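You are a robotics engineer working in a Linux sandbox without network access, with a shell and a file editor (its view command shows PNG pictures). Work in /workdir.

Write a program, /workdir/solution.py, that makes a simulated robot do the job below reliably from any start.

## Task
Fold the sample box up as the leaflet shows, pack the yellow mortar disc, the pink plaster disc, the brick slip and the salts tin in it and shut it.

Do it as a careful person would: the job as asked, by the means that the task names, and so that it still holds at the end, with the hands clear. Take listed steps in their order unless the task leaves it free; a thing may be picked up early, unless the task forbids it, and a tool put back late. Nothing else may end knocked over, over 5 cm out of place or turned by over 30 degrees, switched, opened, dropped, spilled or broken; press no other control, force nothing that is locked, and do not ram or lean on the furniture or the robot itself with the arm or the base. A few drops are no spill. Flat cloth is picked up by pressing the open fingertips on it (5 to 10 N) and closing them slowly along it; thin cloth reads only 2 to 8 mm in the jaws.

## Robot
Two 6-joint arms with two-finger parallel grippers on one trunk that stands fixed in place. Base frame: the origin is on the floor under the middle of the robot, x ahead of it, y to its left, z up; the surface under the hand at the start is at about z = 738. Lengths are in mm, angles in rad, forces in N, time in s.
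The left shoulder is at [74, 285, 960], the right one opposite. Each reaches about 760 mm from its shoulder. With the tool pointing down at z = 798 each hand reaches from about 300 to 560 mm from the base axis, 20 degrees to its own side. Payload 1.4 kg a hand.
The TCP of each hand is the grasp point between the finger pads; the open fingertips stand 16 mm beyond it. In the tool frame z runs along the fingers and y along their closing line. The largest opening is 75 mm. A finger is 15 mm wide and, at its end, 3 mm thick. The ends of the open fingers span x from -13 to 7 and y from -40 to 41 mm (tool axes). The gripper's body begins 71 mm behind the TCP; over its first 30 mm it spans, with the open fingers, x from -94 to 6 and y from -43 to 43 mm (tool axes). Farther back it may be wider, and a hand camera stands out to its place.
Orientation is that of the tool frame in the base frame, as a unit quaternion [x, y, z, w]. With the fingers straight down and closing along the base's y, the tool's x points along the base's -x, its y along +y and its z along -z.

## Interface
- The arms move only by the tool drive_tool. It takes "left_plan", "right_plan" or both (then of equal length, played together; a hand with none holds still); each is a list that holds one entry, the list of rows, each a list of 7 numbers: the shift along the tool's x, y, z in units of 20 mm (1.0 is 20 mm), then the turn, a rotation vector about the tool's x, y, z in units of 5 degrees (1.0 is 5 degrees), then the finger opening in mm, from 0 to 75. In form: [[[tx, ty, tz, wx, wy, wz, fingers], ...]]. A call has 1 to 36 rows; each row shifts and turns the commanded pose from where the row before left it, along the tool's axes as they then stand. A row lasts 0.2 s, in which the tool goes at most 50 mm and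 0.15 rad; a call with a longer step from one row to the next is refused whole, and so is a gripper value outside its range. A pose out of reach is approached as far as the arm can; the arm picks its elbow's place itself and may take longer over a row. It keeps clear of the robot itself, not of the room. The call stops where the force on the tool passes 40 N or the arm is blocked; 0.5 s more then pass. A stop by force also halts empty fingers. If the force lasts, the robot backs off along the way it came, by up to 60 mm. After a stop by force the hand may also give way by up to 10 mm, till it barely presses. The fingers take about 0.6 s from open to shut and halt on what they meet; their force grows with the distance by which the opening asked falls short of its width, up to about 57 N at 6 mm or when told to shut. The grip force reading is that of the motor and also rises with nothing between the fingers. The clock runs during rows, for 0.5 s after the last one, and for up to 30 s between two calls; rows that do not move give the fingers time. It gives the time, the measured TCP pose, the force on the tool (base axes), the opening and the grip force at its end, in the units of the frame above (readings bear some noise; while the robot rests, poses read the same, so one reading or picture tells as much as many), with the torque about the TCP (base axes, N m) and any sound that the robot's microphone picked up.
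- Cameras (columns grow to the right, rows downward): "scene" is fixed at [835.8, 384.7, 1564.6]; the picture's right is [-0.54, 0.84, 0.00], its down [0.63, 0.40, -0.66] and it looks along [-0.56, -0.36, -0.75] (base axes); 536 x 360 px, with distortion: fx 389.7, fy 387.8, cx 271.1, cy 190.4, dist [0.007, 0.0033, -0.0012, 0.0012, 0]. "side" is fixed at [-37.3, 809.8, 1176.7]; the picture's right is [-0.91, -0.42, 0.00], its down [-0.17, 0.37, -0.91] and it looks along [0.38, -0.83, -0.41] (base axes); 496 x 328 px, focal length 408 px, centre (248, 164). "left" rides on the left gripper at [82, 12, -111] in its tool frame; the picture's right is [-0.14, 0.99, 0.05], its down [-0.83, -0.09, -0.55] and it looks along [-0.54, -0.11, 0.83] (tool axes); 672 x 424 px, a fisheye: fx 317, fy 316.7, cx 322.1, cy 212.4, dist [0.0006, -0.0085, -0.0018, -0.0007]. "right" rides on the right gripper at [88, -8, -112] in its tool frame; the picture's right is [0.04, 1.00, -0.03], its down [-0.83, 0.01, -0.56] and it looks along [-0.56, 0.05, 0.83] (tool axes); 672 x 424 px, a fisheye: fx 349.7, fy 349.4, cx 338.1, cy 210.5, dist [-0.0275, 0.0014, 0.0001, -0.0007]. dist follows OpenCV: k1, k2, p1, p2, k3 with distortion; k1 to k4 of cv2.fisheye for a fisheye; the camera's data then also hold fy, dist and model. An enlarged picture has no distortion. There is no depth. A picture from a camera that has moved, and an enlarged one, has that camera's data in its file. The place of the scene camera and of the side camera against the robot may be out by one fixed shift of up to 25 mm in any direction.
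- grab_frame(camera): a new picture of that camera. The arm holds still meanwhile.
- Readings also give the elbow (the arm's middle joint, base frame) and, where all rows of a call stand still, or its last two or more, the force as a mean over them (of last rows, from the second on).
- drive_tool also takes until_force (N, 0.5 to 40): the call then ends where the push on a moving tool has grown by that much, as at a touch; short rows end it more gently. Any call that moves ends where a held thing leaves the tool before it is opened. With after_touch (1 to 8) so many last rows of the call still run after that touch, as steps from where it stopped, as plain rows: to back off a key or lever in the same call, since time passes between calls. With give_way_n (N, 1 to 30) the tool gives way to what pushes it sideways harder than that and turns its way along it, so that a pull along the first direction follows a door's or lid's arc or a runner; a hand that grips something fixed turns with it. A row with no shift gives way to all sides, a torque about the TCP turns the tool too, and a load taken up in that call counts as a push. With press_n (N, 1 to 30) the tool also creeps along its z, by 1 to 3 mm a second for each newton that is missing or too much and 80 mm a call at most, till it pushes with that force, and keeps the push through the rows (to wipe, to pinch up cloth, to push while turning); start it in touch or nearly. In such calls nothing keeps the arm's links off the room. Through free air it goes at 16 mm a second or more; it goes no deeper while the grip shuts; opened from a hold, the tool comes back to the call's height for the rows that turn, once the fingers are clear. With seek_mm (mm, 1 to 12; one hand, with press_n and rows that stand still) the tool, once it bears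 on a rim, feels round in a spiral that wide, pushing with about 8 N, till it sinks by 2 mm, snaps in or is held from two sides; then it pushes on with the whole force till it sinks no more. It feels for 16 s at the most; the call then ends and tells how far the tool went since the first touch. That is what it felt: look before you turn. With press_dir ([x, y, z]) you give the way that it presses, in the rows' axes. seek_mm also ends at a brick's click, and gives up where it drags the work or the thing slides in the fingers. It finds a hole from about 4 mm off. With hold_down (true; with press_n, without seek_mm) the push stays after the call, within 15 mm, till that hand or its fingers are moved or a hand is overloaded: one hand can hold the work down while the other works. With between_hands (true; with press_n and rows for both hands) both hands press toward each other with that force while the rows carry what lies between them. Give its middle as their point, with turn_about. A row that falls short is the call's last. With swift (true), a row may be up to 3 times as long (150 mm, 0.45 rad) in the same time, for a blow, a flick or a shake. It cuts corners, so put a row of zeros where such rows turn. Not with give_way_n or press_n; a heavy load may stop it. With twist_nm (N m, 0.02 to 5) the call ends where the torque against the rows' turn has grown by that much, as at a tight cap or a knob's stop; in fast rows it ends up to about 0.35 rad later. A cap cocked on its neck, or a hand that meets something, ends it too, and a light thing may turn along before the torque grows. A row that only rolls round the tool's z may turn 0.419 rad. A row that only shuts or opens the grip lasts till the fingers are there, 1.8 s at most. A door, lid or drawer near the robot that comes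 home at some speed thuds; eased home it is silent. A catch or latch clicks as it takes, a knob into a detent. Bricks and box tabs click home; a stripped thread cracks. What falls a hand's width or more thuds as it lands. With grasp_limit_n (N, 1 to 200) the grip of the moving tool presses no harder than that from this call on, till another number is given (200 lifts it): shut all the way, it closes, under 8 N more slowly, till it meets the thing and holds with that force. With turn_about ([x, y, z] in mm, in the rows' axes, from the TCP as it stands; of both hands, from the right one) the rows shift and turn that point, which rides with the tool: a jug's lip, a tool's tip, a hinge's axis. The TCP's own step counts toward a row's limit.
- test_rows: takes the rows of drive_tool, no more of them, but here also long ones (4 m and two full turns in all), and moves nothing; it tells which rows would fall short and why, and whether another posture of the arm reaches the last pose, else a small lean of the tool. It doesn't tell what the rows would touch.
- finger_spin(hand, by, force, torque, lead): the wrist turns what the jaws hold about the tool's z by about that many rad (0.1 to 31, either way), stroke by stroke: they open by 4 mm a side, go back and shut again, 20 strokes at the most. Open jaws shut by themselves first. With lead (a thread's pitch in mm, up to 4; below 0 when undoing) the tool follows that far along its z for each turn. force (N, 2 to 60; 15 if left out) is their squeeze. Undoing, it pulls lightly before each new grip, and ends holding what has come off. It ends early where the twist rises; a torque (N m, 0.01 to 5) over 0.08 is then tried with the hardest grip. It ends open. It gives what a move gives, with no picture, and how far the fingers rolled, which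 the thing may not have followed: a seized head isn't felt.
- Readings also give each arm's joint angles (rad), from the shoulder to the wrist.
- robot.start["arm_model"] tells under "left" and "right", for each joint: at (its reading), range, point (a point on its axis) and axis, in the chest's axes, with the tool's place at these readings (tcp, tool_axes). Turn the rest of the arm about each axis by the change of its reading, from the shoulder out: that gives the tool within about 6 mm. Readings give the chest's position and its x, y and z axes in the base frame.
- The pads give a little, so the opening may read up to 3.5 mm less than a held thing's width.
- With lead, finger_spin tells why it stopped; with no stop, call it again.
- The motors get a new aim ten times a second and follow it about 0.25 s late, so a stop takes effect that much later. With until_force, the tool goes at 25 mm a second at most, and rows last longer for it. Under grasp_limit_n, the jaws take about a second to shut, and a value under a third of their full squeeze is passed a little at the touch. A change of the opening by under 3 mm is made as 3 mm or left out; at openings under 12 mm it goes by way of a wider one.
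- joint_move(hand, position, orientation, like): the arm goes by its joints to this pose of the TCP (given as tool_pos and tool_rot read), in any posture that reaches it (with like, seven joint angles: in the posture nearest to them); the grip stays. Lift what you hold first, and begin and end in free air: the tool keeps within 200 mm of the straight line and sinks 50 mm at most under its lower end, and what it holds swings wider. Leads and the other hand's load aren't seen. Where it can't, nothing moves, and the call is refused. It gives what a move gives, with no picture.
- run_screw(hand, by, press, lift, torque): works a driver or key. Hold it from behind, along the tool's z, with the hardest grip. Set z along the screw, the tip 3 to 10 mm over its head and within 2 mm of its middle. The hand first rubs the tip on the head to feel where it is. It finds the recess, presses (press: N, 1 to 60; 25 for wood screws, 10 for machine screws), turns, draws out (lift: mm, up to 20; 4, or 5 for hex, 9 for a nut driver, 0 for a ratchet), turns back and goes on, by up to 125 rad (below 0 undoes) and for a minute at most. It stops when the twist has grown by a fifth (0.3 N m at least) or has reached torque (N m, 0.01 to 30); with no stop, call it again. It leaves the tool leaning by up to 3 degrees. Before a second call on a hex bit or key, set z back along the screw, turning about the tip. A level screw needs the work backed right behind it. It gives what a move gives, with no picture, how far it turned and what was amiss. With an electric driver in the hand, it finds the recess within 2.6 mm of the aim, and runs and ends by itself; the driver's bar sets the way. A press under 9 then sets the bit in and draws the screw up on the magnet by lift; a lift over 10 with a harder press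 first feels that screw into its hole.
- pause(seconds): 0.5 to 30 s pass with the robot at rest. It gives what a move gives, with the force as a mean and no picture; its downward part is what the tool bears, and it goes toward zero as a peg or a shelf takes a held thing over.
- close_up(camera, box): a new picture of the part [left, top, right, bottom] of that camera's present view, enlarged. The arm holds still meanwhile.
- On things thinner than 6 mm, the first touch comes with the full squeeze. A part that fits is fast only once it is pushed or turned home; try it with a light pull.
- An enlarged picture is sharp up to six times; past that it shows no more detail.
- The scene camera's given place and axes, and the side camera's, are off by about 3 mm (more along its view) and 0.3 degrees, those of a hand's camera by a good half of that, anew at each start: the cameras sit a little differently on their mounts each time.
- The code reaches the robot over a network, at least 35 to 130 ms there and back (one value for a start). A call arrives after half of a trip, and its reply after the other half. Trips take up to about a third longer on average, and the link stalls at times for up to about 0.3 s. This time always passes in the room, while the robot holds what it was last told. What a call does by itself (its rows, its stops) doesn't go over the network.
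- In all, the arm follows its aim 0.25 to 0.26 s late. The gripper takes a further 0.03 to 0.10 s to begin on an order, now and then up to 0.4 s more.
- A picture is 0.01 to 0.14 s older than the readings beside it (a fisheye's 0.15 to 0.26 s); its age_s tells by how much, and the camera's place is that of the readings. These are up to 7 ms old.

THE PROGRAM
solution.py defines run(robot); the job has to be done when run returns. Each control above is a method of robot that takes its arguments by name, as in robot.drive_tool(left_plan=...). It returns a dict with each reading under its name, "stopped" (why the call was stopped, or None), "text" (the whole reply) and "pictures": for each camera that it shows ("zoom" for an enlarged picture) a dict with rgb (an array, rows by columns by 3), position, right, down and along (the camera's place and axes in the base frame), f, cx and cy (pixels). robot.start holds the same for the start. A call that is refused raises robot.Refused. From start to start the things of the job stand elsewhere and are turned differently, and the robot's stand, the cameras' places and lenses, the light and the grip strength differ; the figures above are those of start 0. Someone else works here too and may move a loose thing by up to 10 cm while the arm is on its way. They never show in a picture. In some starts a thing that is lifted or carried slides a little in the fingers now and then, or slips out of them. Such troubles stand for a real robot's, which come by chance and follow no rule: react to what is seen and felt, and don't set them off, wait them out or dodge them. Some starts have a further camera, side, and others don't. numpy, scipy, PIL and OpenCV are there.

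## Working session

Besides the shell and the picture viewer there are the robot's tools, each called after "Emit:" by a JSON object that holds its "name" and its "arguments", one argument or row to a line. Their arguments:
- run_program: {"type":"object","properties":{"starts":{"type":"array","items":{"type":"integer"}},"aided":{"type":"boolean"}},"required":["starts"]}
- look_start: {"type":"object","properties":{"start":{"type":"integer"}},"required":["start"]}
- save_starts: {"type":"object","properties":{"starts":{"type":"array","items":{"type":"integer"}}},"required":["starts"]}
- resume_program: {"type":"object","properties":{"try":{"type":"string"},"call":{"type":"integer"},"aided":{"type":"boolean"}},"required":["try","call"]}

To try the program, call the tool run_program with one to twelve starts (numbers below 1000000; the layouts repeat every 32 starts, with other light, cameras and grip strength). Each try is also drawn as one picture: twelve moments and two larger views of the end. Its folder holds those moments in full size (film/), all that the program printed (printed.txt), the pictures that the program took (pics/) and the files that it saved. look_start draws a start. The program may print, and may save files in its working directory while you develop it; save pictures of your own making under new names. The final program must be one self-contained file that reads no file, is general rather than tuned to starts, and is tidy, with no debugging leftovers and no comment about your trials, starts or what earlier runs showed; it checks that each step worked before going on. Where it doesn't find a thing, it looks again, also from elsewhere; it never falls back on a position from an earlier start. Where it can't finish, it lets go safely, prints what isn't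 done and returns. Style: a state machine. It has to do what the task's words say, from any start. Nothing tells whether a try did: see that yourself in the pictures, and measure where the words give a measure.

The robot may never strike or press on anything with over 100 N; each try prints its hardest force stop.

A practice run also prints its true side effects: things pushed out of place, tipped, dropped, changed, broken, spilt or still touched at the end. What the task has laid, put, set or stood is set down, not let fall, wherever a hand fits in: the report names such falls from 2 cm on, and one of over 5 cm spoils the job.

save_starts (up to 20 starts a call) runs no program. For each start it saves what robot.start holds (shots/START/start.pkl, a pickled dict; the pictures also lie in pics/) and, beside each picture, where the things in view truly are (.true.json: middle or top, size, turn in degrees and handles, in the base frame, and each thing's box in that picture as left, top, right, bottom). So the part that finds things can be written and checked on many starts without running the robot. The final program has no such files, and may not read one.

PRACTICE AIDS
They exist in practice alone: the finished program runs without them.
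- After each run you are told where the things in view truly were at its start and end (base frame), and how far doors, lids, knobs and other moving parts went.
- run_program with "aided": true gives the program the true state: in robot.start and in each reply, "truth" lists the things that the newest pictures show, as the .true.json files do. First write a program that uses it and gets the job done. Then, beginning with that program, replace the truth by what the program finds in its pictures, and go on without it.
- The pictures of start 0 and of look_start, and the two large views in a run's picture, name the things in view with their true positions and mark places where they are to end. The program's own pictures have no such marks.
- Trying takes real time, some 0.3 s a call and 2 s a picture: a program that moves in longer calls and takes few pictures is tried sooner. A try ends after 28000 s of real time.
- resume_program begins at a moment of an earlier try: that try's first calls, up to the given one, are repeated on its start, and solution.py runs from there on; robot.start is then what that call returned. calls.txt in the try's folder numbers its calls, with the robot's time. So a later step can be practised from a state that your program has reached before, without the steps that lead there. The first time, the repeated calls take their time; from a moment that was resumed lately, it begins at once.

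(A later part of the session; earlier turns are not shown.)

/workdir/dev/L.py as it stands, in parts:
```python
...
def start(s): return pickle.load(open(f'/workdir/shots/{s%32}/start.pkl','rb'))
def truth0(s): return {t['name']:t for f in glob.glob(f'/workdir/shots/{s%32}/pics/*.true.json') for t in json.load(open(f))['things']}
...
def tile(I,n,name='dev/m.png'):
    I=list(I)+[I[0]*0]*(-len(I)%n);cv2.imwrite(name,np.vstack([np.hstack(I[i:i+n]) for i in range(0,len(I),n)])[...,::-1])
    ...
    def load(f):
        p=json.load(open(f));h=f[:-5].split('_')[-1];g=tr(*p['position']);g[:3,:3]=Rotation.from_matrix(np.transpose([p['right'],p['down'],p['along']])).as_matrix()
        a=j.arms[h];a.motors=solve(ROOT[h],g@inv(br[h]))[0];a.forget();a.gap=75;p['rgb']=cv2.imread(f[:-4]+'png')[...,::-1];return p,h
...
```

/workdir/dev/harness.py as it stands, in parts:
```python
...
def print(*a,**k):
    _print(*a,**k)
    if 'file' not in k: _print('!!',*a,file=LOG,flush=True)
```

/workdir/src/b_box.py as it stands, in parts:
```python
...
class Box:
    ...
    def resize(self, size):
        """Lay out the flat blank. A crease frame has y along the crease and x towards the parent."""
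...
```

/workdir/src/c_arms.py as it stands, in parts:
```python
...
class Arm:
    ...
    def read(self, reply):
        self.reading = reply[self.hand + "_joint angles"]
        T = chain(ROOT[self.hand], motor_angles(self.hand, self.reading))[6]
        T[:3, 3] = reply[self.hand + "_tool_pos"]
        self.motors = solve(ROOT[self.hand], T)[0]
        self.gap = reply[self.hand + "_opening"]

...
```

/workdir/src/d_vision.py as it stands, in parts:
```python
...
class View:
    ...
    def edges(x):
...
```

```bash
cd /workdir; sed -n 1,40p src/g_plans.py; sed -n 270,409p src/g_plans.py; cat src/h_watch.py
```

```text
# --------------------------------------------------------------------------
# The ways in which each step can be done
# --------------------------------------------------------------------------

Pick = namedtuple("Pick", "worth hand how first sweep")
Plan = namedtuple("Plan", "worth pose work hold")
AMPLE = 5.0
PRESS = 26.0


class Choices:
    """Ways for a hand to do one thing. Each entry holds a cost, its settings and its key ways in the box frame.

    The hand may touch the named panels, and has to keep clear of the others also at the given changes of their angles.
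    """

    def __init__(self, hand, entries, touches=(), changes=()):
        self.hand, self.touches, self.changes = hand, touches, changes
        costs, self.hows, ways = zip(*entries)
        self.costs = np.array(costs)
        self.poses, self.openings, self.forces = (
            np.array([[way[k] for way in entry] for entry in ways], float) for k in range(3))


def down(force):
    return np.array([0.0, 0.0, -force])


def finger(side, opening):
    """The tip of one finger's inner face, in the tool frame."""
    return (0.0, side * opening / 2, 16.0)


def raised(pose, height):
    return tr(0, 0, height - apply(pose, TIP)[2]) @ pose


def standing_on(spot, turn):
    """The pose in which the shut fingers just stand on the flat card."""
    return at((*spot, HALF + 7 * abs(turn[2, 0])), turn)
                           for P in (raised(T, box.H + 20), T)]) for cost, T, opening, force in holds]
        rests = [(azimuth / 30, None, [Way(inv(box.pose) @ rest_pose(OTHER[hand], azimuth), 75)]) for azimuth in (0, 25)]
        step.append((Choices(hand, ways, box.walls() + ["top", "inner"] + ["front earL", "front earR"] * ("front" in box.walls())),
                     Choices(OTHER[hand], rests)))
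    return step


class Planner(Bench):
    """Chooses how a step is done, and where the box has to lie for it."""

    def footing(self, choices, pose):
        """How far the fingertips that come down keep within the table's edges; one of two may also be well beyond them."""
        tips = choices.openings[..., None, None] * [[0, 0.5, 0], [0, -0.5, 0]] + TIP
        tips = apply(choices.poses[:, :, None], tips)
        depth = self.table.inside(apply(pose[..., None, None, None, :, :], tips))
        depth = np.maximum(depth, np.minimum(-18 - depth, np.minimum(depth[..., ::-1], 13)))
        return np.where(tips[..., 2] < 12, depth, np.inf).min((-1, -2))

    def fit(self, choices, ways=None, samples=()):
        """How far the hand keeps from the table, from the standing card that it may not touch and from samples."""
        balls = hand_balls(choices.openings[:, :ways])
        X, radii = apply(choices.poses[:, :ways, None], balls[..., :3]), balls[..., 3]
        gap = X[..., 2] + np.where(np.arange(X.shape[-2]) < FINGER_BALLS, 100, 0)
        for changed in ({}, *choices.changes):
            gap = np.minimum(gap, self.box.distance(X, changed, [*choices.touches, *self.box.flat(changed)]))
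        for sample in samples:
            gap = np.minimum(gap, sample.distance(apply(self.box.pose, X)))
        return (gap - radii).min((-1, -2))

    def rate(self, choices, pose, fit):
        """The choices that can be carried out with the box at the pose, the best first."""
        arm = self.arms[choices.hand]
        q, margin = arm.reach(pose @ choices.poses)
        worth = np.min([margin.min(1), (self.footing(choices, pose) - 6) / 2, fit], 0)
        kept = np.flatnonzero(worth > 0)
        if not len(kept):
            return []
        q, openings = q[kept], choices.openings[kept]
        torque = self.torque(choices.hand, q, choices.forces[kept] @ pose[:3, :3].T)
        X, radii = arm_balls(arm.root, q, openings)
        told = arm_balls(arm.root, q + SERVO_GIVE * torque, openings)[0][:, choices.forces.any((0, 2))]
        sweep = np.concatenate([X, told], 1).reshape(len(kept), -1, 3)
        radii = np.resize(radii, sweep.shape[1])
        worth = np.min([worth[kept], arm.reach(pose @ choices.poses[kept], torque)[1].min(1),
                        (self.leeway(sweep, radii) - 12) / 3], 0)
        picks = [Pick(w, choices.hand, choices.hows[k], Way(choices.poses[k, 0], choices.openings[k, 0]), (X, radii))
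                 for w, k, X in zip(np.minimum(worth, AMPLE) - choices.costs[kept] - self.whim(len(kept)), kept, sweep)]
        return sorted((pick for pick, w in zip(picks, worth) if w > 0), key=lambda pick: -pick.worth)

    def plan_at(self, step, fits, pose):
        """The best plan for a step with the box at the pose, or None."""
        best = Plan(-np.inf, pose, None, None)
        for (working, holding), (work_fit, hold_fit) in zip(step, fits):
            works = self.rate(working, pose, work_fit)[:8]
            holds = self.rate(holding, pose, hold_fit) if works else []
            for work in works:
                near = KDTree(work.sweep[0])
                for hold in holds:
                    worth = work.worth + hold.worth - AMPLE
                    if worth <= best.worth:
                        break
                    distance, k = near.query(hold.sweep[0], 6)
                    gap = (distance - work.sweep[1][k] - hold.sweep[1][:, None]).min()
                    worth -= max(0, 30 - gap) / 4
                    if gap > 8 and worth > best.worth:
                        best = Plan(worth, pose, work, hold)
        return best if best.work else None

    def ease(self, poses):
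        """How far a box at each pose keeps from sliding off the table and from what stands on it."""
        box = self.box
        rim = apply(poses[:, None], box.rims()[0][::3])
        floor = apply(poses[:, None], np.pad(box.panels["floor"].outline, ((0, 0), (0, 1))))
        lid = apply(poses, (0, (box.f + box.L) / 2, 0))
        return np.min([self.table.room(rim).min(1) - 12, self.table.inside(floor).min(1) + 25,
                       self.table.inside(lid) - 15], 0)

    def fits(self, step, ways=None):
        packed = [sample for name, sample in self.samples.items() if self.is_packed(name)]
        return [[self.fit(choices, ways, packed) for choices in pair] for pair in step]

    def lies_at(self, pose):
        left = inv(self.box.pose) @ pose
        return norm(left[:3, 3]) < 7 and (abs(yaw_of(left)) < 4 or not self.box.walls())

    def handiest(self, names, make_step):
        """Of the named panels, the one that is best folded where the box lies, or else elsewhere."""
        steps = [make_step(self.box, name) for name in names]
        plans = [self.plan_at(step, self.fits(step), self.box.pose) for step in steps]
        if len(names) > 1 and not any(plans):
            plans = [self.search(step) for step in steps]
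        return names[np.argmax([plan.worth if plan else -99 for plan in plans])]

    def plan(self, step, content=False):
        plan = self.search(step, content)
        if not plan:
            raise Trouble("the hands can't do this step anywhere on the table")
        return plan

    def search(self, step, content=False):
        """The best plan for a step: where the box lies, if that will do, else at a better place nearby; or None."""
        fits = self.fits(step)
        best = self.plan_at(step, fits, self.box.pose)
        if best and (content or best.worth > 0.5):
            return best
        yaws = range(-30, 31, 10) if self.box.walls() else [yaw_of(self.box.pose)]
        poses = np.array([tr(x, y, self.box.pose[2, 3]) @ rz(yaw)
                          for x, y, yaw in product(range(295, 560, 15), range(-175, 230, 25), yaws)])
        poses = poses[self.ease(poses) > 12]
        shift = inv(self.box.pose) @ poses
        front = apply(poses, (0, self.box.rims()[0][:, 1].min(), 0))
        cost = (1 + norm(shift[:, :2, 3], axis=1) / 150 + abs(turn_of(shift)[:, 2]) / 50 + abs(turn_of(poses)[:, 2]) / 50
                + np.maximum(0, 150 - front[:, :2] @ self.table.edges[1, :2] + self.table.edges[1, 2]) / 15)

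        def hope(choices, poses):
            margin = self.arms[choices.hand].reach(poses[:, None, None] @ choices.poses)[1].min(-1)
            parts = apply(choices.poses[:, :, None], [(-44, 0, -90), (-44, 0, -200), (70, 0, -110), (0, 0, -10)])
            room = self.table.room(apply(poses[:, None, None, None], parts)).min((-1, -2))
            worth = np.min([margin - 3, (self.footing(choices, poses) - 14) / 2, (room - 65) / 3], 0)
            return np.where(worth > -1, np.minimum(worth, AMPLE) - choices.costs, -99).max(1)

        hopes = np.full(len(poses), -99.0)
        for working, holding in step:
            worth = hope(working, poses) - cost
            likely = np.argsort(-worth)[:250]
            hopes[likely] = np.maximum(hopes[likely], worth[likely] + hope(holding, poses[likely]) - AMPLE)
        for _ in range(60):
            k = hopes.argmax()
            if hopes[k] <= (best.worth if best else -50):
                break
            plan = self.plan_at(step, fits, poses[k])
            if plan and self.lies_at(poses[k]):
                plan = plan._replace(pose=self.box.pose)
            if plan and (not best or min(hopes[k], plan.worth - cost[k]) > best.worth):
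                best = plan._replace(worth=min(hopes[k], plan.worth - cost[k]))
            hopes -= 0.3 * (norm(apply(poses, (0, 80, 0)) - apply(poses[k], (0, 80, 0)), axis=1) < 30)
            hopes[k] = -99
        return best


# --------------------------------------------------------------------------
# Keeping the things in view
# --------------------------------------------------------------------------

# x, y, z, azimuth, tilt and roll of the left hand; the right hand mirrors it.
SURVEY_POSES = ((300, 250, 980, 0, 0, 0), (330, 230, 1000, -5, 28, 0), (330, 230, 980, 0, 10, -80),
                (330, 230, 980, 0, 10, 80), (240, 140, 950, -20, -8, 0))


class Watcher(Planner):
    """Finds the things, and finds them again after each step."""

    def __init__(self, robot):
        super().__init__(robot)
        self.doubted = False

    def park(self):
        for hand in sorted(HANDS, key=lambda hand: -SIDE[hand] * self.arms[hand].pose()[1, 3]):
            self.travel(hand, rest_pose(hand))

    def make_way(self, hand, poses):
        """Take the other hand to rest, well clear of a hand that is to pass through the poses."""
        arm, other = self.arms[hand], self.arms[OTHER[hand]]
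        balls = arm_balls(arm.root, arm.reach(np.array(poses))[0], 75.0)
        for outward in (0, 25, 50, 75):
            rest = rest_pose(other.hand, outward)
            if ball_gap(balls, arm_balls(other.root, other.reach(rest)[0], 75.0)).min() > 60:
                break
        self.travel(other.hand, rest)

    def arrive(self, ways):
        """Bring hands to ways of the base frame; a hand that is in the way goes to rest first."""
        def gap(hand):
            arm, way = self.arms[hand], ways[hand]
            return ball_gap(arm_balls(arm.root, arm.reach(way.pose)[0], way.opening), self.arms[OTHER[hand]].balls())

        order = sorted(ways, key=gap, reverse=True)
        if gap(order[0]) < 40:
            self.make_way(order[0], [ways[order[0]].pose])
        for hand in order:
            self.travel(hand, ways[hand].pose, ways[hand].opening)

    def look_round(self):
        self.park()
        views = []
        for x, y, z, azimuth, tilt, roll in SURVEY_POSES:
            for hand, s in SIDE.items():
                self.travel(hand, at((x, s * y, z), tool(s * azimuth, tilt, s * roll)), 75)
            views += self.look()
        return views

    def look_closely(self, hand, count=7):
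        """Pictures of the flat blank's edges from near by, in postures as unlike each other as can be."""
        arm, uniform = self.arms[hand], self.random.uniform
        self.travel(OTHER[hand], rest_pose(OTHER[hand]))
        spots = apply(self.box.pose, 0.9 * self.random.choice(self.box.rims()[0], 400) + (0, 0, 65))
        poses = at(spots, tool(uniform(-90, 30, 400) * SIDE[hand], uniform(-15, 35, 400), uniform(-90, 90, 400)))
        q, margin = arm.reach(poses)
        unlike = np.where((margin > 6) & (self.clearance(hand, q, 75.0) > 35), 1000 + margin, 0)
        views = []
        for _ in range(min(count, (unlike > 0).sum())):
            k = unlike.argmax()
            with suppress(Trouble):
                self.travel(hand, poses[k], 75)
                views += self.look([hand])
            unlike = np.minimum(unlike, norm((q - q[k]) * (2, 2, 2, 1, 2, 0.5), axis=1))
        return views

    def fit_blank(self, box, views, reaches):
        share = adjust(box, self.arms, views, reaches)
        for arm in self.arms.values():
            if share < 0.55:
                arm.calibrate(np.zeros(30))
            arm.aim = arm.joints()
        if share < 0.55:
            raise Trouble("the flat box isn't found")
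        card = apply(box.pose, level_grid(np.linspace(-box.a, box.a, 20), np.linspace(-box.b, box.L, 40), HALF))
        for arm in self.arms.values():
            plans = [view.plan(card) for view in views if view.arm is arm]
            arm.white = np.median(tint(np.vstack([colours[seen] for colours, seen in plans])), 0)
        self.box, self.table = box, Table(views, box)

    def find_all(self):
        """Find the flat blank, the table and the samples, and learn the arms' flaws on the way."""
        self.box = None
        views = self.look_round()
        box = spot_blank(views, [USUAL_SIZE * k for k in (0.93, 1, 1.07)], range(-90, 91, 4))
        self.fit_blank(box, views, (40, 40, 30, 30, 20, 20, 12, 12, 8, 5, 3, 3))
        self.samples = self.samples_in(views, TINTS, (430, -150), (330, 480))
        for hand in HANDS:
            views += self.look_closely(hand)
        self.fit_blank(box, views, (16, 12, 8, 5, 3, 3))

    def samples_in(self, views, names, middle, reach):
        middle = np.asarray(middle)[:2]
        return find_samples(views, names, middle - reach, middle + reach, self.table)

    def vantage(self, hand, target, distance=210, azimuth=0):
        """A pose from which a hand's camera looks down on a point of the base frame."""
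        azimuths, tilts, scales = (v.ravel() for v in np.meshgrid(range(-75, 76, 15), range(-20, 51, 10), (1, 0.8, 1.2)))
        poses = at(target, tool(azimuths, tilts), (-60, 0, 0))
        poses[:, :3, 3] -= distance * scales[:, None] * poses[:, :3, 2]
        q, margin = self.arms[hand].reach(poses)
        worth = (np.minimum(np.minimum(margin, (self.clearance(hand, q, 75.0, alone=True) - 20) / 3), AMPLE)
                 - abs(azimuths - azimuth) / 60 - abs(tilts + 10) / 20 - 4 * abs(scales - 1))
        return Way(poses[worth.argmax()], 75)

    def locate(self, sights, names, reach, least=0.17, start=(0, 0, 0)):
        """The slide that takes the named panels to where the sights show them, or None."""
        slide, matches, _ = match_place(sights, names, reach, start)
        return slide if matches.sum() > least * max(np.count_nonzero(matches), 50) else None

    def track(self, views, names, reach, along=0):
        """Find the box within reach of a place, and the angles of the named panels. Tells whether it is found."""
        box = self.box
        fixed = box.fixed(names)
        sights = [Sight(view, box) for view in views]
        slide = self.locate(sights, fixed, reach, start=(0, along, 0))
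        if slide is None:
            return False
        if names:
            for sight in sights:
                own, _, shown = match_place([sight], fixed, 2, slide)
                sight.placing = sight.placing @ slide_by(own[None])[0]
                sight.explain(np.vstack(shown))
            wings = [name for name in names if "wing" in name]
            box.angles.update({name: angle for name, angle in self.measure(sights, names).items() if name not in wings})
            box.angles.update(self.measure(sights, wings))
        self.place_box(box.pose @ slide_by(slide[None])[0])
        return True

    def measure(self, sights, names):
        """The angles of the named panels. A crease whose place is known is not to be taken for a panel's edge."""
        box = self.box
        for sight, name in product(sights, names):
            if box.panels[name].parent in box.fixed(names):
                sight.explain(moved(box.ridge(name), box.frame(name, {})))
        folds = match_folds(sights, names)[1][0]
        return {name: folds[name][0] for name in names if name in folds}

    def observe(self, names=(), reach=20):
        """Look at the box with both hands: where it lies, and how far the named panels are folded.

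        Once the back wall is creased, the lid may hover above the table, so it is measured every time.
        """
        box = self.box
        names = sorted({*names, *(LID_PANELS[:2] if box.angles["flap"] > 42 else ())})
        for azimuth, distance, along in ((0, 210, 0), (40, 210, 0), (20, 280, 0), (0, 230, 170), (0, 230, -170)):
            ys = {"left": max(170, apply(box.frame("lid", {}), (0, box.f + 40, 0))[1]), "right": -50}
            self.arrive({hand: self.vantage(hand, apply(box.pose, (0, y + along, 0)), distance, -SIDE[hand] * azimuth)
                         for hand, y in ys.items()})
            views = self.look()
            if self.track(views, names, reach, along) or self.track(views, names, 120, along):
                return views
        raise Trouble("the box isn't found")

    def glance(self):
        """Make sure, from where the hands are, that the box still lies where it was seen.

        This view is a poor one, so it raises no doubt twice in a row: a full look has come in between.
        """
        slide = self.locate([Sight(view, self.box) for view in self.look()], self.box.panels, 16, least=0.09)
        self.doubted = not self.doubted and (slide is None or norm(slide[:2]) > 11)
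        if self.doubted:
            raise Trouble("the box isn't where it was")

    def seek(self, name):
        """Find a sample that isn't where it was."""
        if name in self.samples:
            place = self.samples[name].pose[:3, 3]
            hand = "left" if place[1] > 100 else "right"
            self.arrive({hand: self.vantage(hand, place, 240)})
            found = self.samples_in(self.look([hand]), [name], place, 140)
            if found:
                return self.samples.update(found)
        found = self.samples_in(self.look_round(), [name], (430, -150), (330, 480))
        if not found:
            raise Trouble(f"the {name} isn't found")
        self.samples.update(found)
```

```bash
cd /workdir; sed -n 95,208p src/a_geometry.py; cat src/i_carry.py; cat dev/L.py; cat /tmp/g2.py
```

```text
def between(A, B, shares, point=TIP):
    """Poses on the way from A to B, along which the point goes straight."""
    t = np.asarray(shares, float)[:, None]
    T = np.tile(np.eye(4), (len(t), 1, 1))
    T[:, :3, :3] = A[:3, :3] @ Rotation.from_rotvec(t * np.radians(turn_of(inv(A) @ B))).as_matrix()
    return at((1 - t) * apply(A, point) + t * apply(B, point), T, point)


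def block_distance(X, low, high):
    """Distance of points from an axis-parallel block, below zero inside it."""
    d = np.maximum(low - X, X - high)
    return norm(np.maximum(d, 0), axis=-1) + np.minimum(d.max(-1), 0)


# --------------------------------------------------------------------------
# The arms' build
# --------------------------------------------------------------------------

ROOT = {"left": tr(60, 300, 960), "right": tr(60, -300, 960)}
LOW = np.array([-147.8, -88.0, -88.0, -88.0, -88.0, -118.0])
HIGH = np.array([147.8, 118.0, 85.0, 88.0, 88.0, 118.0])
AXES = (2, 1, 1, 1, 2, 0)
MASSES = ((1, (0, 0, 190), 1.3), (2, (150, 0, 50), 1.0), (3, (60, 0, 30), 0.45),
          (4, (30, 0, 0), 0.4), (6, (-44, 0, -90), 0.6), (6, (70, 0, -115), 0.12))
TRUNK = ((np.array([-80, -440, 740]), np.array([166, 440, 880])),
         (np.array([-60, -50, 0]), np.array([50, 50, 1800])))


def motor_angles(hand, reading):
    """The six joints that move, from the seven that are read."""
    s = 1 if hand == "right" else -1
    q = np.degrees(reading)
    return np.array([s * q[0], q[1], q[3] - 90, q[4], s * (90 - q[5]), s * q[6]])


def chain(root, q):
    """The frames of the six links and of the tool."""
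    q = np.moveaxis(q, -1, 0)
    F = [root @ rz(q[0])]
    for step in (tr(20) @ ry(q[1]), tr(0, 0, 264) @ ry(q[2]), tr(245, 0, 60) @ ry(q[3]),
                 tr(74) @ rz(q[4]), rx(q[5]), tr(166.3, 0, -44) @ ry(90.0)):
        F.append(F[-1] @ step)
    return F


def solve(root, T):
    """Joint angles for tool poses, and how many degrees they keep from the limits."""
    T = inv(root) @ T
    w = apply(T, (-44, 0, -166.3))
    a1 = np.arctan2(w[..., 1], w[..., 0])
    M = rz(-np.degrees(a1)) @ T @ ry(-90.0)
    a5 = np.arcsin(np.clip(M[..., 1, 0], -1, 1))
    a6 = np.arctan2(-M[..., 1, 2], M[..., 1, 1])
    pitch = (np.arctan2(-M[..., 2, 0], M[..., 0, 0]) + 2) % (2 * np.pi) - 2
    r = np.hypot(w[..., 0], w[..., 1]) - 20 - 74 * np.cos(pitch)
    z = w[..., 2] + 74 * np.sin(pitch)
    upper, fore, d = 264.0, np.hypot(245, 60), np.hypot(r, z)
    bend = np.arccos(np.clip((d * d - upper ** 2 - fore ** 2) / (2 * upper * fore), -1, 1))
    a2 = np.arctan2(r, z) - np.arctan2(fore * np.sin(bend), upper + fore * np.cos(bend))
    a3 = bend - np.arctan2(245, 60)
    q = np.degrees(np.stack([a1, a2, a3, pitch - a2 - a3, a5, a6], -1))
    return q, np.minimum(spare(q), 0.4 * (upper + fore - d))


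def spare(q):
    return np.minimum(q - LOW, HIGH - q).min(-1)


def levers(F, X):
    """Joint torques (N m) for each newton along x, y and z at the point X."""
    return np.stack([np.cross(F[j][..., :3, k], X - F[j][..., :3, 3]) for j, k in enumerate(AXES)], -2) / 1000


def weight_torques(F):
    """The torques with which the joints hold the arm up."""
    return sum(9.81 * mass * levers(F, apply(F[link], middle))[..., 2] * (np.arange(6) <= link)
               for link, middle, mass in MASSES)


FINGER = np.array([(x, r - 1, z, r) for z, r, xs in (
    (12, 4, (3, -5)), (0, 4, (3, -6, -16)), (-14, 6, (1, -12, -26)), (-29, 8, (-1, -19, -37)),
    (-45, 10, (-3, -27, -52)), (-64, 13, (-6, -31, -56, -81))) for x in xs], float)
PALM = np.array([(x, y, -86, 18) for x in (-77, -44, -11) for y in (-28, 0, 28)]
                + [(-44, 0, z, 32) for z in (-112, -140, -166)]
                + [(x, 0, -122, 11) for x in (0, 20, 40, 60)] + [(92, 0, -122, 26)], float)
LIMBS = ((3, (70, 0, 62), 40), (3, (37, 0, 10), 36), (3, (0, 0, 0), 42), (2, (200, 0, 60), 36),
         (2, (150, 0, 60), 36), (2, (100, 0, 58), 38), (2, (50, 0, 45), 42), (2, (0, 0, 0), 48),
         (1, (0, 0, 200), 44), (1, (0, 0, 135), 44))
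FINGER_BALLS = 2 * len(FINGER)


def hand_balls(opening):
    """Balls (x, y, z, radius) that fill a hand, in its tool frame; the fingers come first."""
    finger = FINGER + np.multiply.outer(opening, (0, 0.5, 0, 0))[..., None, :]
    palm = np.broadcast_to(PALM, finger.shape[:-2] + PALM.shape)
    return np.concatenate([finger, finger * (1, -1, 1, 1), palm], -2)


def arm_balls(root, q, opening):
    """Middles and radii of the balls that fill an arm, in the base frame."""
    F = chain(root, q)
    balls = hand_balls(opening)
    middles = [apply(F[6][..., None, :, :], balls[..., :3])]
    middles += [apply(F[link], middle)[..., None, :] for link, middle, _ in LIMBS]
    return np.concatenate(middles, -2), np.r_[hand_balls(0.0)[:, 3], [r for _, _, r in LIMBS]]


def ball_gap(one, other):
    """The narrowest gap between two sets of balls."""
    (X, r), (Y, s) = one, other
    square = (X * X).sum(-1)[..., :, None] + (Y * Y).sum(-1)[..., None, :] - 2 * X @ np.swapaxes(Y, -1, -2)
    return (np.sqrt(np.maximum(square, 0)) - r[:, None] - s).min((-1, -2))


# --------------------------------------------------------------------------
# Moving the samples
# --------------------------------------------------------------------------

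Grip = namedtuple("Grip", "worth hand pose opening")
GRASP = (-2.0, 0.0, 9.0)


class Carrier(Watcher):
    """Takes the samples from place to place."""

    def grips(self, name):
        """The ways to take a sample by its sides, the best first."""
        sample = self.samples[name]
        if sample.radius:
            sides = [(azimuth, 2 * sample.radius) for azimuth in range(-180, 180, 15)]
        else:
            sides = [(yaw_of(sample.pose) + 90 * k, 2 * sample.half[1 - k % 2]) for k in range(4)]
        grips = []
        for tilt in (-38, -33, -27, -20, -10, 0, 10, 20, 30, 38, 46):
            height = 3.5 + 7 * np.cos(np.radians(tilt)) + 9 * np.sin(np.radians(abs(tilt)))
            for azimuth, width in sides:
                pose = at(apply(sample.pose, (0, 0, height - SAMPLE_HEIGHT)), tool(azimuth, tilt), GRASP)
                opening = min(75, width + 18)
                for hand, arm in self.arms.items():
                    q, margin = arm.reach(np.array([pose, tr(0, 0, 45) @ pose]))
                    if margin.min() > 0 and opening > width + 7:
                        worth = min(margin.min(), self.clearance(hand, q, opening, alone=True, fingers=6).min(), AMPLE)
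                        if worth > 0:
                            grips.append(Grip(worth - abs(tilt) / 20 - 2 * (width > 58) - self.whim(), hand, pose, opening))
        return sorted(grips, key=lambda grip: -grip.worth)

    def carrying_way(self, sample, grip, goal):
        """Tool poses that take a sample from its grip to the goal, no higher than is needed; None if there are none."""
        arm = self.arms[grip.hand]
        change = inv(grip.pose) @ goal
        count = int(max(norm(change[:3, 3]) / 12, norm(turn_of(change)) / 5)) + 2
        level = between(grip.pose, goal, np.linspace(0, 1, count), GRASP)
        heights = np.array([20, 42, self.box.H + 26])
        poses = np.array([tr(0, 0, z) @ level for z in heights])
        q, margin = arm.reach(poses)
        rim = apply(poses[:, :, None] @ inv(grip.pose), sample.foot())
        free = ((self.clearance(grip.hand, q, grip.opening - 14, alone=True) > 3) & (margin > 0)
                & (self.distance(rim).min(-1) > np.minimum(16, 3 * np.minimum(range(count), range(count)[::-1]) - 2)))
        steps = np.pad(free.argmax(0), 2, mode="edge")
        steps = np.max([steps[k:k + count] for k in range(5)], 0)
        return poses[steps, range(count)] if free[steps, range(count)].all() else None

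    def plan_carry(self, name, places, costs):
        """The best grip on a sample that takes it to one of the places: the grip, the way and the tool's last pose."""
        sample, options = self.samples[name], []
        grips = self.grips(name)
        with self.without(name):
            for grip in grips:
                goals = places @ inv(sample.pose) @ grip.pose
                arm = self.arms[grip.hand]
                q, margin = arm.reach(goals)
                worth = np.where(margin > 1, np.minimum(margin, AMPLE), -99) - costs - abs(q[:, 5] - arm.reach(grip.pose)[0][5]) / 200
                best = np.argsort(-worth)[:min(50, (margin > 1).sum())]
                gaps = self.clearance(grip.hand, q[best], grip.opening - 8, alone=True, fingers=6)
                worth = np.where(gaps > 0, grip.worth + worth[best] + np.minimum(gaps, AMPLE), -99)
                options += [(worth[k], grip, goals[best[k]]) for k in np.argsort(-worth)[:3] if gaps[k] > 0]
            for _, grip, goal in sorted(options, key=lambda option: -option[0])[:80]:
                way = self.carrying_way(sample, grip, goal)
                if way is not None:
                    return grip, way, goal
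        return None

    def carry(self, name, places, costs):
        """Set a sample down at one of the places. Tells whether the hands found a way to do that.

        A last look comes before the grip. Where that view is too flat to show the sample, one from above stands in for it.
        """
        confirmed = False
        for _ in range(4):
            plan = len(places) and self.plan_carry(name, places, costs)
            if not plan:
                return False
            grip, way, goal = plan
            self.make_way(grip.hand, way)
            self.travel(grip.hand, tr(0, 0, 45) @ grip.pose, 75)
            before = self.samples[name]
            seen = self.samples_in(self.look([grip.hand]), [name], before.pose[:3, 3], 25).get(name, confirmed and before)
            if not seen:
                self.seek(name)
                confirmed = norm(self.samples[name].pose[:3, 3] - before.pose[:3, 3]) < 10
                continue
            self.samples[name] = seen
            turn = wrap(yaw_of(seen.pose) - yaw_of(before.pose), 180)
            if norm(seen.pose[:3, 3] - before.pose[:3, 3]) < 4 and abs(turn) < 7:
                self.transfer(name, grip, way, goal)
                return True
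        raise Trouble(f"the {name} doesn't keep its place")

    def transfer(self, name, grip, way, goal):
        hand, arm, sample, to_box = grip.hand, self.arms[grip.hand], self.samples[name], inv(self.box.pose)
        self.move({hand: [Way(to_box @ tr(0, 0, z) @ grip.pose, grip.opening) for z in (22, 0)]}, step=10, hold=1)
        self.move({hand: [Way(to_box @ grip.pose, 0)]}, hold=4, grasp_limit_n=18)
        if arm.gap < 32:
            raise Trouble(f"the fingers missed the {name}")
        try:
            self.move({hand: [Way(to_box @ T, 0) for T in way]}, step=14, point=GRASP)
            self.move({hand: [Way(to_box @ tr(0, 0, 26) @ goal, 0)]}, step=10)
            lag = np.clip(apply(to_box @ goal, TIP) - self.where(hand), -6, 6)
            goal = self.box.pose @ tr(*lag[:2]) @ to_box @ goal
            self.move({hand: [Way(to_box @ goal, 0), Way(to_box @ goal, 0, down(2))]}, step=8, hold=1)
        finally:
            pose = arm.pose() @ inv(grip.pose) @ sample.pose
            self.samples[name] = sample._replace(pose=tr(*pose[:2, 3], sample.pose[2, 3]) @ rz(yaw_of(pose)))
        if arm.gap < 32:
            raise Trouble(f"the {name} slipped out of the fingers")
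        self.move({hand: [Way(to_box @ goal, min(75, arm.gap + 11))]}, hold=2, grasp_limit_n=200)
        self.rise(hand)

    def set_aside(self, name, X, radii):
        """Put a sample where it is easy to take, near the table's right edge and clear of the given balls."""
        sample = self.samples[name]
        spots = level_grid(np.arange(180, 640, 25), np.arange(-700, 300, 25), sample.pose[2, 3]).reshape(-1, 3)
        spots = spots[(self.table.inside(spots) > 55) & (self.table.room(spots) > 80)]
        gaps = [other.distance(spots) - 60 for key, other in self.samples.items() if key != name]
        distance, k = KDTree(X).query(spots, 4)
        spots = spots[np.min(gaps + [(distance - radii[k]).min(1) - 60], 0) > 0]
        costs = ((spots[:, :2] @ self.table.edges[1, :2] - self.table.edges[1, 2]) / 40
                 + abs(norm(spots[:, :2] - ROOT["right"][:2, 3], axis=1) - 350) / 100
                 + norm(spots - sample.pose[:3, 3], axis=1) / 300)
        turns = range(-90, 91, 30)
        places = np.array([tr(*spot) @ rz(yaw_of(sample.pose) + turn) for spot in spots for turn in turns])
        return self.carry(name, places, np.repeat(costs, len(turns)))

    def shove(self, name, shifts):
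        """Slide a sample with a fingertip on its top, by one of the shifts, each given with its cost. Tells whether it can."""
        sample, options = self.samples[name], []
        top = sample.pose[:3, 3]
        for (hand, arm), (cost, shift), tilt, roll in product(self.arms.items(), shifts, range(-40, 66, 8), (0, 90, -90)):
            out = top - arm.root[:3, 3]
            start = at(top + 8 * shift / norm(shift), tool(np.degrees(np.arctan2(out[1], out[0])) * (tilt >= 0), tilt, roll))
            poses = np.array([tr(0, 0, 35) @ start, start, tr(*shift) @ start, tr(*shift + (0, 0, 35)) @ start])
            q, margin = arm.reach(poses)
            if margin.min() > 0:
                with self.without(name):
                    gap = min(self.clearance(hand, q, 0.0, alone=True).min(), self.distance(sample.foot() + shift + (0, 0, 9)).min() - 6)
                if gap > 0:
                    options.append((min(margin.min(), 3 * gap, AMPLE) - cost - abs(tilt) / 50, hand, poses, shift))
        if not options:
            return False
        _, hand, poses, shift = max(options, key=lambda option: option[0])
        self.make_way(hand, poses)
        self.travel(hand, poses[0], 0)
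        _, start, end, above = inv(self.box.pose) @ poses
        pull = down(5) + 2.5 * (shift / norm(shift)) @ self.box.pose[:3, :3]
        self.move({hand: [Way(start, 0), Way(start, 0, down(5)), Way(start, 0, pull), Way(end, 0, pull), Way(end), Way(above)]}, step=8)
        self.seek(name)
        return True

    def draw_near(self, name):
        """Slide a sample that the fingers can't take towards where the right hand works best."""
        place = self.samples[name].pose[:3, 3]
        shifts = [apply(rz(azimuth), (length, 0, 0)) for azimuth in range(0, 360, 30) for length in (70, 40)]
        if not self.shove(name, [(norm((place + shift)[:2] - (400, -250)) / 20, shift) for shift in shifts
                                 if self.table.inside(place + shift) > 45 and self.table.room(place + shift) > 35]):
            raise Trouble(f"the {name} is out of reach")

    def misplacement(self, name):
        """The shift that takes a packed sample clear of where wings and flap come down."""
        box = self.box
        foot = apply(inv(box.pose), self.samples[name].foot())[:, :2]
        shift = np.maximum((18 - box.a, 18 - box.b) - foot.min(0), 0) + np.minimum((box.a - 18, box.b + 9) - foot.max(0), 0)
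        return box.pose[:3, :2] @ (shift + 6 * np.sign(shift))

    def footprint(self, goal):
        """Balls that cover the table where the box lies, and where it passes on its way to the goal."""
        poses = between(self.box.pose, goal, np.linspace(0, 1, 12), PIVOT)
        X = apply(poses[:, None], self.box.shadow()).reshape(-1, 3)
        return X, np.full(len(X), 5.0)

    def make_room(self, *sweeps):
        """Set aside the samples that lie in the sweeps. Tells whether there were any."""
        X, radii = (np.concatenate(part) for part in zip(*sweeps))
        names = [name for name, sample in self.samples.items()
                 if not self.is_packed(name) and (sample.distance(X) - radii).min() < 8]
        if names and not any([self.set_aside(name, X, radii) for name in names]):
            self.draw_near(names[0])
        return bool(names)

    def berths(self, name):
        """Places for a sample near the box's corners, clear of where wings and flap come down, and their costs."""
        box, sample, places, costs = self.box, self.samples[name], [], []
        for yaw in range(0, 360, 15 if sample.radius else 90):
            reach = sample.radius + (sample.half if yaw % 180 == 0 else sample.half[::-1])
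            for sx, sy, ix, iy in product((-1, 1), (-1, 1), (-3, 0, 6), (0, 6)):
                middle = np.array([sx, sy]) * ((box.a - 24 - ix, box.b - 20 - iy) - reach) + (0, 5)
                place = box.pose @ tr(*middle, HALF + SAMPLE_HEIGHT) @ rz(yaw)
                foot = sample._replace(pose=place).foot()
                gap = min([other.distance(foot).min() for key, other in self.samples.items() if key != name], default=99)
                if gap > 2:
                    places.append(place)
                    costs.append(max(ix / 8, -ix) + iy / 8 - 0.3 * (sx + sy) + max(0, 8 - gap) / 3 + (reach[1] > reach[0]))
        return np.array(places), np.array(costs)


import glob,pickle,json,time,sys,os
os.environ['OMP_NUM_THREADS']='1'
for _f in sorted(glob.glob('/workdir/src/*.py')): exec(compile(open(_f).read(),_f,'exec'))
np.set_printoptions(precision=1,suppress=True,linewidth=220)
def make(cls,d): o=cls.__new__(cls);o.__dict__.update(d);return o
def start(s): return pickle.load(open(f'/workdir/shots/{s%32}/start.pkl','rb'))
def truth0(s): return {t['name']:t for f in glob.glob(f'/workdir/shots/{s%32}/pics/*.true.json') for t in json.load(open(f))['things']}
def survey(s):
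    T,V=pickle.load(open(f'runs/060_start{s}/survey.pkl','rb'));arms={h:Arm(h,start(s)) for h in HANDS}
    V=[make(View,{**v,'arm':arms[v['arm']]}) for v in V]
    b=spot_blank(V,[USUAL_SIZE*k for k in (.93,1,1.07)],range(-90,91,4));q=adjust(b,arms,V,(40,40,30,30,20,20,12,12,8,5,3,3))
    return T,arms,V,b,q
def tile(I,n,name='dev/m.png'):
    I=list(I)+[I[0]*0]*(-len(I)%n);cv2.imwrite(name,np.vstack([np.hstack(I[i:i+n]) for i in range(0,len(I),n)])[...,::-1])
def remask(v):
    X,r=arm_balls(v.arm.root,v.arm.joints(v.state),75.);X=apply(inv(v.pose()),X)
    for p,u,r in zip(X,v.project(X),1.3*r+2):
        if p[2]>.3*norm(p) and norm(p)>2.5*r: cv2.circle(v.blocked,tuple(int(a) for a in u),int(v.lens['f']*r/norm(p)),1,-1)
def mosaic(V,b,tb=None,S={},c=2.6):
    import warnings;warnings.simplefilter('ignore')
    G=level_grid(np.arange(950,50,-c),np.arange(720,-640,-c),b.pose[2,3]);C,K=map(np.array,zip(*[v.plan(G) for v in V]));C[~K]=np.nan
    im=np.nan_to_num(np.exp(np.nanmedian(C,0))-8).clip(0,255).astype(np.uint8)
    if tb: im[abs(tb.inside(G))<2]=(0,255,0);im[abs(tb.room(G)-3)<2]=(255,0,0)
    for n,s in S.items(): G[...,2]=s.pose[2,3]-5;im[abs(s.distance(G)-6)<1.5]={'y':(255,255,0),'p':(255,0,255),'b':(255,0,0),'s':(0,255,255)}[n[0]]
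    return im
exec(open('/workdir/dev/harness.py').read().split('class Debug')[0])
def snap(run,n=None):
    S=pickle.load(open(f'/workdir/runs/{run}/snap.pkl','rb'));j=Job.__new__(Job);j.__dict__.update(thaw(pickle.loads(S[n or max(S)])));return j
def data(run):
    f=open(f'/workdir/runs/{run}/data.pkl','rb')
    while True:
        try: d=pickle.load(f)
        except Exception: return
        d['arms']=thaw(d['arms']);d['box']=thaw(d['box']);d['samples']=thaw(d['samples'])
        d['views']=[make(View,{**v,'arm':d['arms'][v['arm']],'rgb':cv2.imdecode(v['rgb'],1),'blocked':cv2.imdecode(v['blocked'],0)}) for v in d['views']];yield d
def tbox(d):
    b=Box(d['box'].size,None);t=d['truth']['sample box'];P=d['G']@tr(*t['centre'])@rz(t['yaw']);b.pose=tr(*P[:2,3],d['box'].pose[2,3])@rz(yaw_of(P));b.angles.update(d['ang']);return b
def marks(v,b,k=1.0):
    s=Sight(v,b);im=cv2.resize(v.rgb,None,fx=k,fy=k,interpolation=cv2.INTER_CUBIC);s.blur(.7)
    for n,T in b.frames().items():
        L=b.lines(n)
        if not len(L): continue
        m=s.match(T[None],L)[0]*s.open_to(moved(L,T),b.panels)
        for u,q in zip((v.project(apply(s.placing@T,L[:,0]))+.5)*k,m):
            if q: cv2.circle(im,(int(u[0]),int(u[1])),1,(0,255,0) if q>.3 else (255,255,0) if q>0 else (255,0,0),-1)
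    return im
def run_views(run,count=24):
    """the survey's views, rebuilt from the pictures of a run"""
    S=pickle.load(open(f'/workdir/runs/{run}/snap.pkl','rb'));n=sorted(S)[1];j=snap(run,n);br={v.arm.hand:v.bracket for v in next(d for d in data(run) if d['kind']=='track')['views']}
    F=[f for f in sorted(glob.glob(f'/workdir/runs/{run}/pics/*.json')) if 0<int(os.path.basename(f).split('_')[0])<=n and 'true' not in f and ('left' in f or 'right' in f)][:count]
    def load(f):
        p=json.load(open(f));h=f[:-5].split('_')[-1];g=tr(*p['position']);g[:3,:3]=Rotation.from_matrix(np.transpose([p['right'],p['down'],p['along']])).as_matrix()
        a=j.arms[h];a.motors=solve(ROOT[h],g@inv(br[h]))[0];a.forget();a.gap=75;p['rgb']=cv2.imread(f[:-4]+'png')[...,::-1];return p,h
    V=[]
    for i,f in enumerate(F):
        if i<10: load(F[i^1])
        p,h=load(f)
        if i>=10: a=j.arms[OTHER[h]];a.motors=solve(ROOT[a.hand],rest_pose(a.hand))[0];a.forget()
        V.append(View(p,h,j.arms))
    return j,V
exec(open('/workdir/dev/L.py').read())
j=snap('086_start52',535);j.setbacks=0;n='salts tin';s=j.samples[n]
class Stop(Exception): pass
def stop(*a): raise Stop
j.make_way=stop
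for x in (170,180,190,200,215):
    row=[]
    for y in (-450,-380,-300,-220,-149,-50,60):
        j.samples[n]=s._replace(pose=tr(x,y,s.pose[2,3]))
        if j.plan_carry(n,*j.berths(n)): row.append('carry');continue
        try: j.set_aside(n,*j.footprint(j.box.pose))
        except Stop: row.append('aside');continue
        try: j.draw_near(n)
        except Stop: row.append('shove')
        except Trouble: row.append('-')
    print(x,*row,flush=True)
print(j.table.edges)
for k in range(32):
    T=truth0(k);print(k,[(n[:3],*np.round(T[n]['centre'][:2]).astype(int).tolist()) for n in TINTS if n in T and T[n]['centre'][0]<250],end=' ')
```

```bash
cd /workdir; cat > /tmp/w0.py <<'E'
exec(open('/workdir/dev/L.py').read())
I=[]
for k in (10,22,23,15,7,0):
    s=start(k);im=s['pictures']['scene']['rgb'];I.append(cv2.resize(im,(536,360)))
tile(I,3)
E=pickle.load(open('/tmp/edges.pkl','rb'));print(E)
print(truth0(23).keys())
E
python3 /tmp/w0.py; sed -n 245,275p src/g_plans.py; cat src/k_job.py
```

```text
{3: ('086_start35', array([[   1. ,    0.2,  170. ],
       [  -0.2,    1. , -480. ]]), np.float64(736.2640939109901)), 2: ('086_start34', array([[   1. ,    0.2,  270. ],
       [  -0.2,    1. , -510. ]]), np.float64(739.592368792381)), 10: ('085_start42', array([[   1. ,    0.2,  320. ],
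       [  -0.2,    1. , -375. ]]), np.float64(748.4125314236435)), 11: ('085_start43', array([[   1.,   -0.,  350.],
       [   0.,    1., -490.]]), np.float64(750.1106474102613)), 12: ('072_start12', array([[   1. ,    0.1,  215. ],
       [  -0.1,    1. , -525. ]]), np.float64(744.474527270235)), 17: ('086_start49', array([[   1. ,   -0.1,  265. ],
       [   0.1,    1. , -540. ]]), np.float64(744.9558706809383)), 20: ('087_start52', array([[   1. ,   -0.1,  160. ],
       [   0.1,    1. , -465. ]]), np.float64(740.0416239685137)), 28: ('072_start28', array([[   1. ,    0.2,  315. ],
       [  -0.2,    1. , -420. ]]), np.float64(747.1325616417548)), 29: ('086_start61', array([[   1. ,    0.1,  225. ],
       [  -0.1,    1. , -445. ]]), np.float64(738.7634050216324)), 7: ('072_start7', array([[   1. ,    0.2,  165. ],
       [  -0.2,    1. , -420. ]]), np.float64(751.0423460420649)), 8: ('072_start8', array([[   1. ,    0.1,  225. ],
       [  -0.1,    1. , -445. ]]), np.float64(746.9500827835337)), 9: ('086_start41', array([[   1. ,   -0.2,  255. ],
       [   0.2,    1. , -485. ]]), np.float64(748.4157210706007)), 13: ('086_start77', array([[   1.,   -0.,  250.],
       [   0.,    1., -395.]]), np.float64(728.2144515917115)), 14: ('086_start46', array([[   1. ,    0.1,  325. ],
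       [  -0.1,    1. , -505. ]]), np.float64(737.9900554114134)), 15: ('077_start15', array([[   1. ,   -0.1,  185. ],
       [   0.1,    1. , -380. ]]), np.float64(742.617130406878)), 16: ('085_start48', array([[   1. ,   -0.2,  165. ],
       [   0.2,    1. , -465. ]]), np.float64(742.0047020738878)), 18: ('077_start18', array([[   1. ,    0.1,  245. ],
       [  -0.1,    1. , -500. ]]), np.float64(746.5005383136719)), 19: ('082_start19', array([[   1. ,   -0.1,  325. ],
       [   0.1,    1. , -555. ]]), np.float64(738.051192796738)), 21: ('085_start21', array([[   1. ,    0.1,  180. ],
       [  -0.1,    1. , -525. ]]), np.float64(744.661212055888)), 22: ('082_start22', array([[   1. ,   -0.1,  240. ],
       [   0.1,    1. , -370. ]]), np.float64(748.6641117323353)), 5: ('085_start37', array([[   1. ,   -0.1,  180. ],
       [   0.1,    1. , -550. ]]), np.float64(733.6195092388666)), 23: ('085_start23', array([[   1. ,   -0.1,  180. ],
       [   0.1,    1. , -500. ]]), np.float64(734.0845011274266)), 24: ('085_start24', array([[   1. ,    0.1,  270. ],
       [  -0.1,    1. , -505. ]]), np.float64(732.880970841703)), 25: ('082_start25', array([[   1. ,   -0.3,  200. ],
       [   0.3,    1. , -395. ]]), np.float64(746.1995633287466)), 26: ('082_start26', array([[   1. ,    0.2,  185. ],
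       [  -0.2,    1. , -510. ]]), np.float64(733.3703317886548)), 27: ('085_start27', array([[   1. ,    0.2,  180. ],
       [  -0.2,    1. , -520. ]]), np.float64(735.8458180315897)), 30: ('082_start30', array([[   1. ,   -0.2,  260. ],
       [   0.2,    1. , -505. ]]), np.float64(734.7805988050201)), 31: ('085_start31', array([[   1. ,   -0.1,  210. ],
       [   0.1,    1. , -545. ]]), np.float64(736.6586758594052)), 0: ('086_start32', array([[   1.,    0.,  170.],
       [  -0.,    1., -550.]]), np.float64(740.8581037622918)), 1: ('086_start33', array([[   1.,    0.,  185.],
       [  -0.,    1., -475.]]), np.float64(741.1992522698429))}
dict_keys(['sample box', 'yellow mortar disc', 'sample box inside', 'pink plaster disc', 'brick slip', 'salts tin', 'sample box left front ear', 'sample box left side', 'sample box front wall', 'sample box inner wall', 'sample box left back ear', 'sample box wall top', 'sample box back wall', 'sample box right front ear', 'sample box right side', 'sample box left lid wing'])
    """The right hand's shut fingers before the front wall, placed from the middle of its top."""
    return Way(at((0, y - box.b, box.H + z), rx(lean) @ tool(0, 10)), 0, (0, push, 0))


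def shut_step(box):
    lids = [(abs(tilt - 10) / 15, Lid(box, tilt)) for tilt in (0, 10, 20, 30)]
    holds = [(abs(tilt - 38) / 20, at((36 - box.a, 3 - box.b, box.H - 22), tool(0, tilt))) for tilt in (20, 30, 38)]
    stops = [stop_at(box, -60, -14), stop_at(box, -35, 20, 0, 40), stop_at(box, -70, 40)]
    return [(Choices("left", [(cost, lid, lid.shut_ways()) for cost, lid in lids], box.family("back")),
             Choices("right", [(cost, T, [Way(raised(T, box.H + 20), 50), Way(T, 30)] + stops) for cost, T in holds],
                     box.family("front") + box.family("sideL") + box.family("back")))]


def drag_step(box, shift):
    """One hand takes the box along by the shift, by a wall or else by pressing on its floor; the other keeps away."""
    step = []
    for hand, s in SIDE.items():
        holds = []
        for wall in box.walls():
            for along, tilt, azimuth, lean in product((-45, 0, 45), (0, 18, 34), (-90, 90), (0, 14)[:1 + (wall != "front")]):
                place = ry(lean) @ at((0.5 + 3 * (wall == "front"), along, box.H - 28), tool(azimuth, tilt))
                holds.append((abs(along) / 90 + tilt / 40 + lean / 7, box.panels[wall].crease @ place, 45, 0))
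        holds = holds or [(abs(x) / 100 + abs(y - 60) / 100 + abs(tilt) / 20, standing_on((x, y), tool(-s * azimuth, tilt)), 0, 15)
                          for x, y, azimuth, tilt in product((-50, 0, 50), (-50, 0, 60), (0, 45, 90), (-15, 0, 15, 30))]
        ways = [(cost, T, [Way(move @ P, opening, down(force * (P is T))) for move in (np.eye(4), shift)
                           for P in (raised(T, box.H + 20), T)]) for cost, T, opening, force in holds]
        rests = [(azimuth / 30, None, [Way(inv(box.pose) @ rest_pose(OTHER[hand], azimuth), 75)]) for azimuth in (0, 25)]
        step.append((Choices(hand, ways, box.walls() + ["top", "inner"] + ["front earL", "front earR"] * ("front" in box.walls())),
                     Choices(OTHER[hand], rests)))
    return step

# --------------------------------------------------------------------------
# The state machine
# --------------------------------------------------------------------------

class GiveUp(Exception):
    """A step has been tried too often."""


# A picture or a plan that leaves nothing to compute with is dealt with like any other trouble.
MISHAPS = (Trouble, ValueError, IndexError, cv2.error)


class Job(Folder):
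    """Each state looks at what is still to be done, does one thing of it and names the next state."""
    STEPS = {"survey": "finding the box", "sides": "folding the sides", "ears": "folding the ears",
             "front": "locking the front wall", "back": "folding the back wall and the flap", "wings": "folding the wings",
             "line_up": "placing the box", "pack": "packing the samples", "shut": "shutting the lid",
             "finish": "taking the hands away"}

    def __init__(self, robot):
        super().__init__(robot)
        self.tries = Counter()
        self.state = self.step = "survey"
        self.unsure = []
        self.unseen = set()

    def attempt(self, what, limit, panels=()):
        """Count one more try; the panels are those whose angles it may change."""
        self.tries[what] += 1
        self.unsure = list(panels)
        if self.tries[what] > limit:
            raise GiveUp(f"{what} failed {limit} times")
        return self.tries[what]

    def survey(self):
        self.attempt("finding the box", 4)
        self.find_all()
        return "sides"

    def flanges(self, names, goal):
        """Fold one of the panels that lean out too far. Tells whether there was one."""
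        names = [name for name in names
                 if name not in self.creased or self.box.angles[name] < 87 - self.tries["folding the " + name]]
        if names:
            name = self.handiest(names, flange_step)
            self.attempt("folding the " + name, 7, self.box.family(name))
            self.fold_flange(name, goal)
        return bool(names)

    def sides(self):
        return "check" if self.flanges(("sideL", "sideR"), 164) else "ears"

    def ears(self):
        names = [name for name, angle in self.box.angles.items() if "ear" in name and angle < 80 - 3 * self.tries["folding the " + name]]
        if not names:
            return "front"
        name = self.handiest(names, ear_step)
        self.attempt("folding the " + name, 6, self.box.family(self.box.panels[name].parent))
        self.fold_ear(name, 167)
        return "check"

    def front(self):
        if self.locked():
            return "back"
        self.attempt("locking the front wall", 6, self.box.family("front"))
        self.roll_front()
        return "check"

    def back(self):
        if self.box.angles["flap"] > 42:
            return "wings"
        self.attempt("creasing the back wall", 5, LID_PANELS)
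        self.crease_back()
        return "check"

    def wings(self):
        return "check" if self.flanges(("wingL", "wingR"), 164) else "line_up"

    def line_up(self):
        moves = self.attempt("placing the box", 8)
        plan = self.plan(shut_step(self.box), content=moves > 1)
        if plan.pose is self.box.pose:
            return "pack"
        self.drag(plan)
        return "line_up"

    def pack(self):
        self.attempt("packing", 30)
        for name in sorted(self.unseen | set(TINTS) - set(self.samples)):
            self.seek(name)
            self.unseen.discard(name)
        for name in filter(self.is_packed, TINTS):
            if self.misplacement(name).any() and self.tries["moving the " + name] < 3:
                self.attempt("moving the " + name, 3)
                if self.shove(name, [(0, self.misplacement(name))]):
                    return "check"
        loose = [name for name in sorted(TINTS, key=BRICK.__ne__) if not self.is_packed(name)]
        if not loose:
            return "shut"
        if any(self.carry(name, *self.berths(name)) for name in loose):
            return "check"
        if not any(self.set_aside(name, *self.footprint(self.box.pose)) for name in loose):
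            self.draw_near(loose[0])
        return "pack"

    def shut(self):
        lowered = self.box.angles["back"] + self.box.angles["lid"] > 160 and len(self.unseen) > 2
        if lowered and self.closed:
            return "finish"
        self.attempt("shutting the lid", 6, LID_PANELS)
        self.shut_lid(lowered)
        return "check"

    def finish(self):
        self.attempt("taking the hands away", 3)
        self.park()
        return "done"

    def check(self):
        """See what came of the last move: the box's place, the panels' angles and the samples in the box."""
        if self.locked():
            self.box.angles.update(front=90, top=82, inner=98)
            self.unsure = [name for name in self.unsure if name not in self.box.family("front")]
        views = self.observe(self.unsure)
        packed = [name for name in TINTS if self.is_packed(name)]
        seen = self.samples_in(views, packed, self.box.pose[:3, 3], self.box.b + 20) if packed else {}
        self.samples.update(seen)
        self.unseen = set(packed) - set(seen)
        return self.step

    def recover(self):
        self.attempt("recovering", 25, self.unsure)
        for hand in HANDS:
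            self.let_go(hand)
        return "check" if self.box and self.step != "survey" else self.step

    def give_up(self):
        with suppress(*MISHAPS):
            for hand in HANDS:
                self.let_go(hand)
            self.park()
        steps = list(self.STEPS)
        print("Not done:", ", ".join(self.STEPS[step] for step in steps[steps.index(self.step):]))
        return "done"

    def advance(self):
        working = self.state in self.STEPS
        if working:
            self.step = self.state
        try:
            self.state = getattr(self, self.state)()
            if working:
                self.setbacks = 0
        except MISHAPS as trouble:
            self.setbacks += 1
            print(f"While {self.STEPS[self.step]}: {trouble}")
            self.state = "recover"
        except GiveUp as reason:
            print(f"Giving up: {reason}")
            self.state = "give_up"


def run(robot):
    job = Job(robot)
    while job.state != "done":
        job.advance()
```

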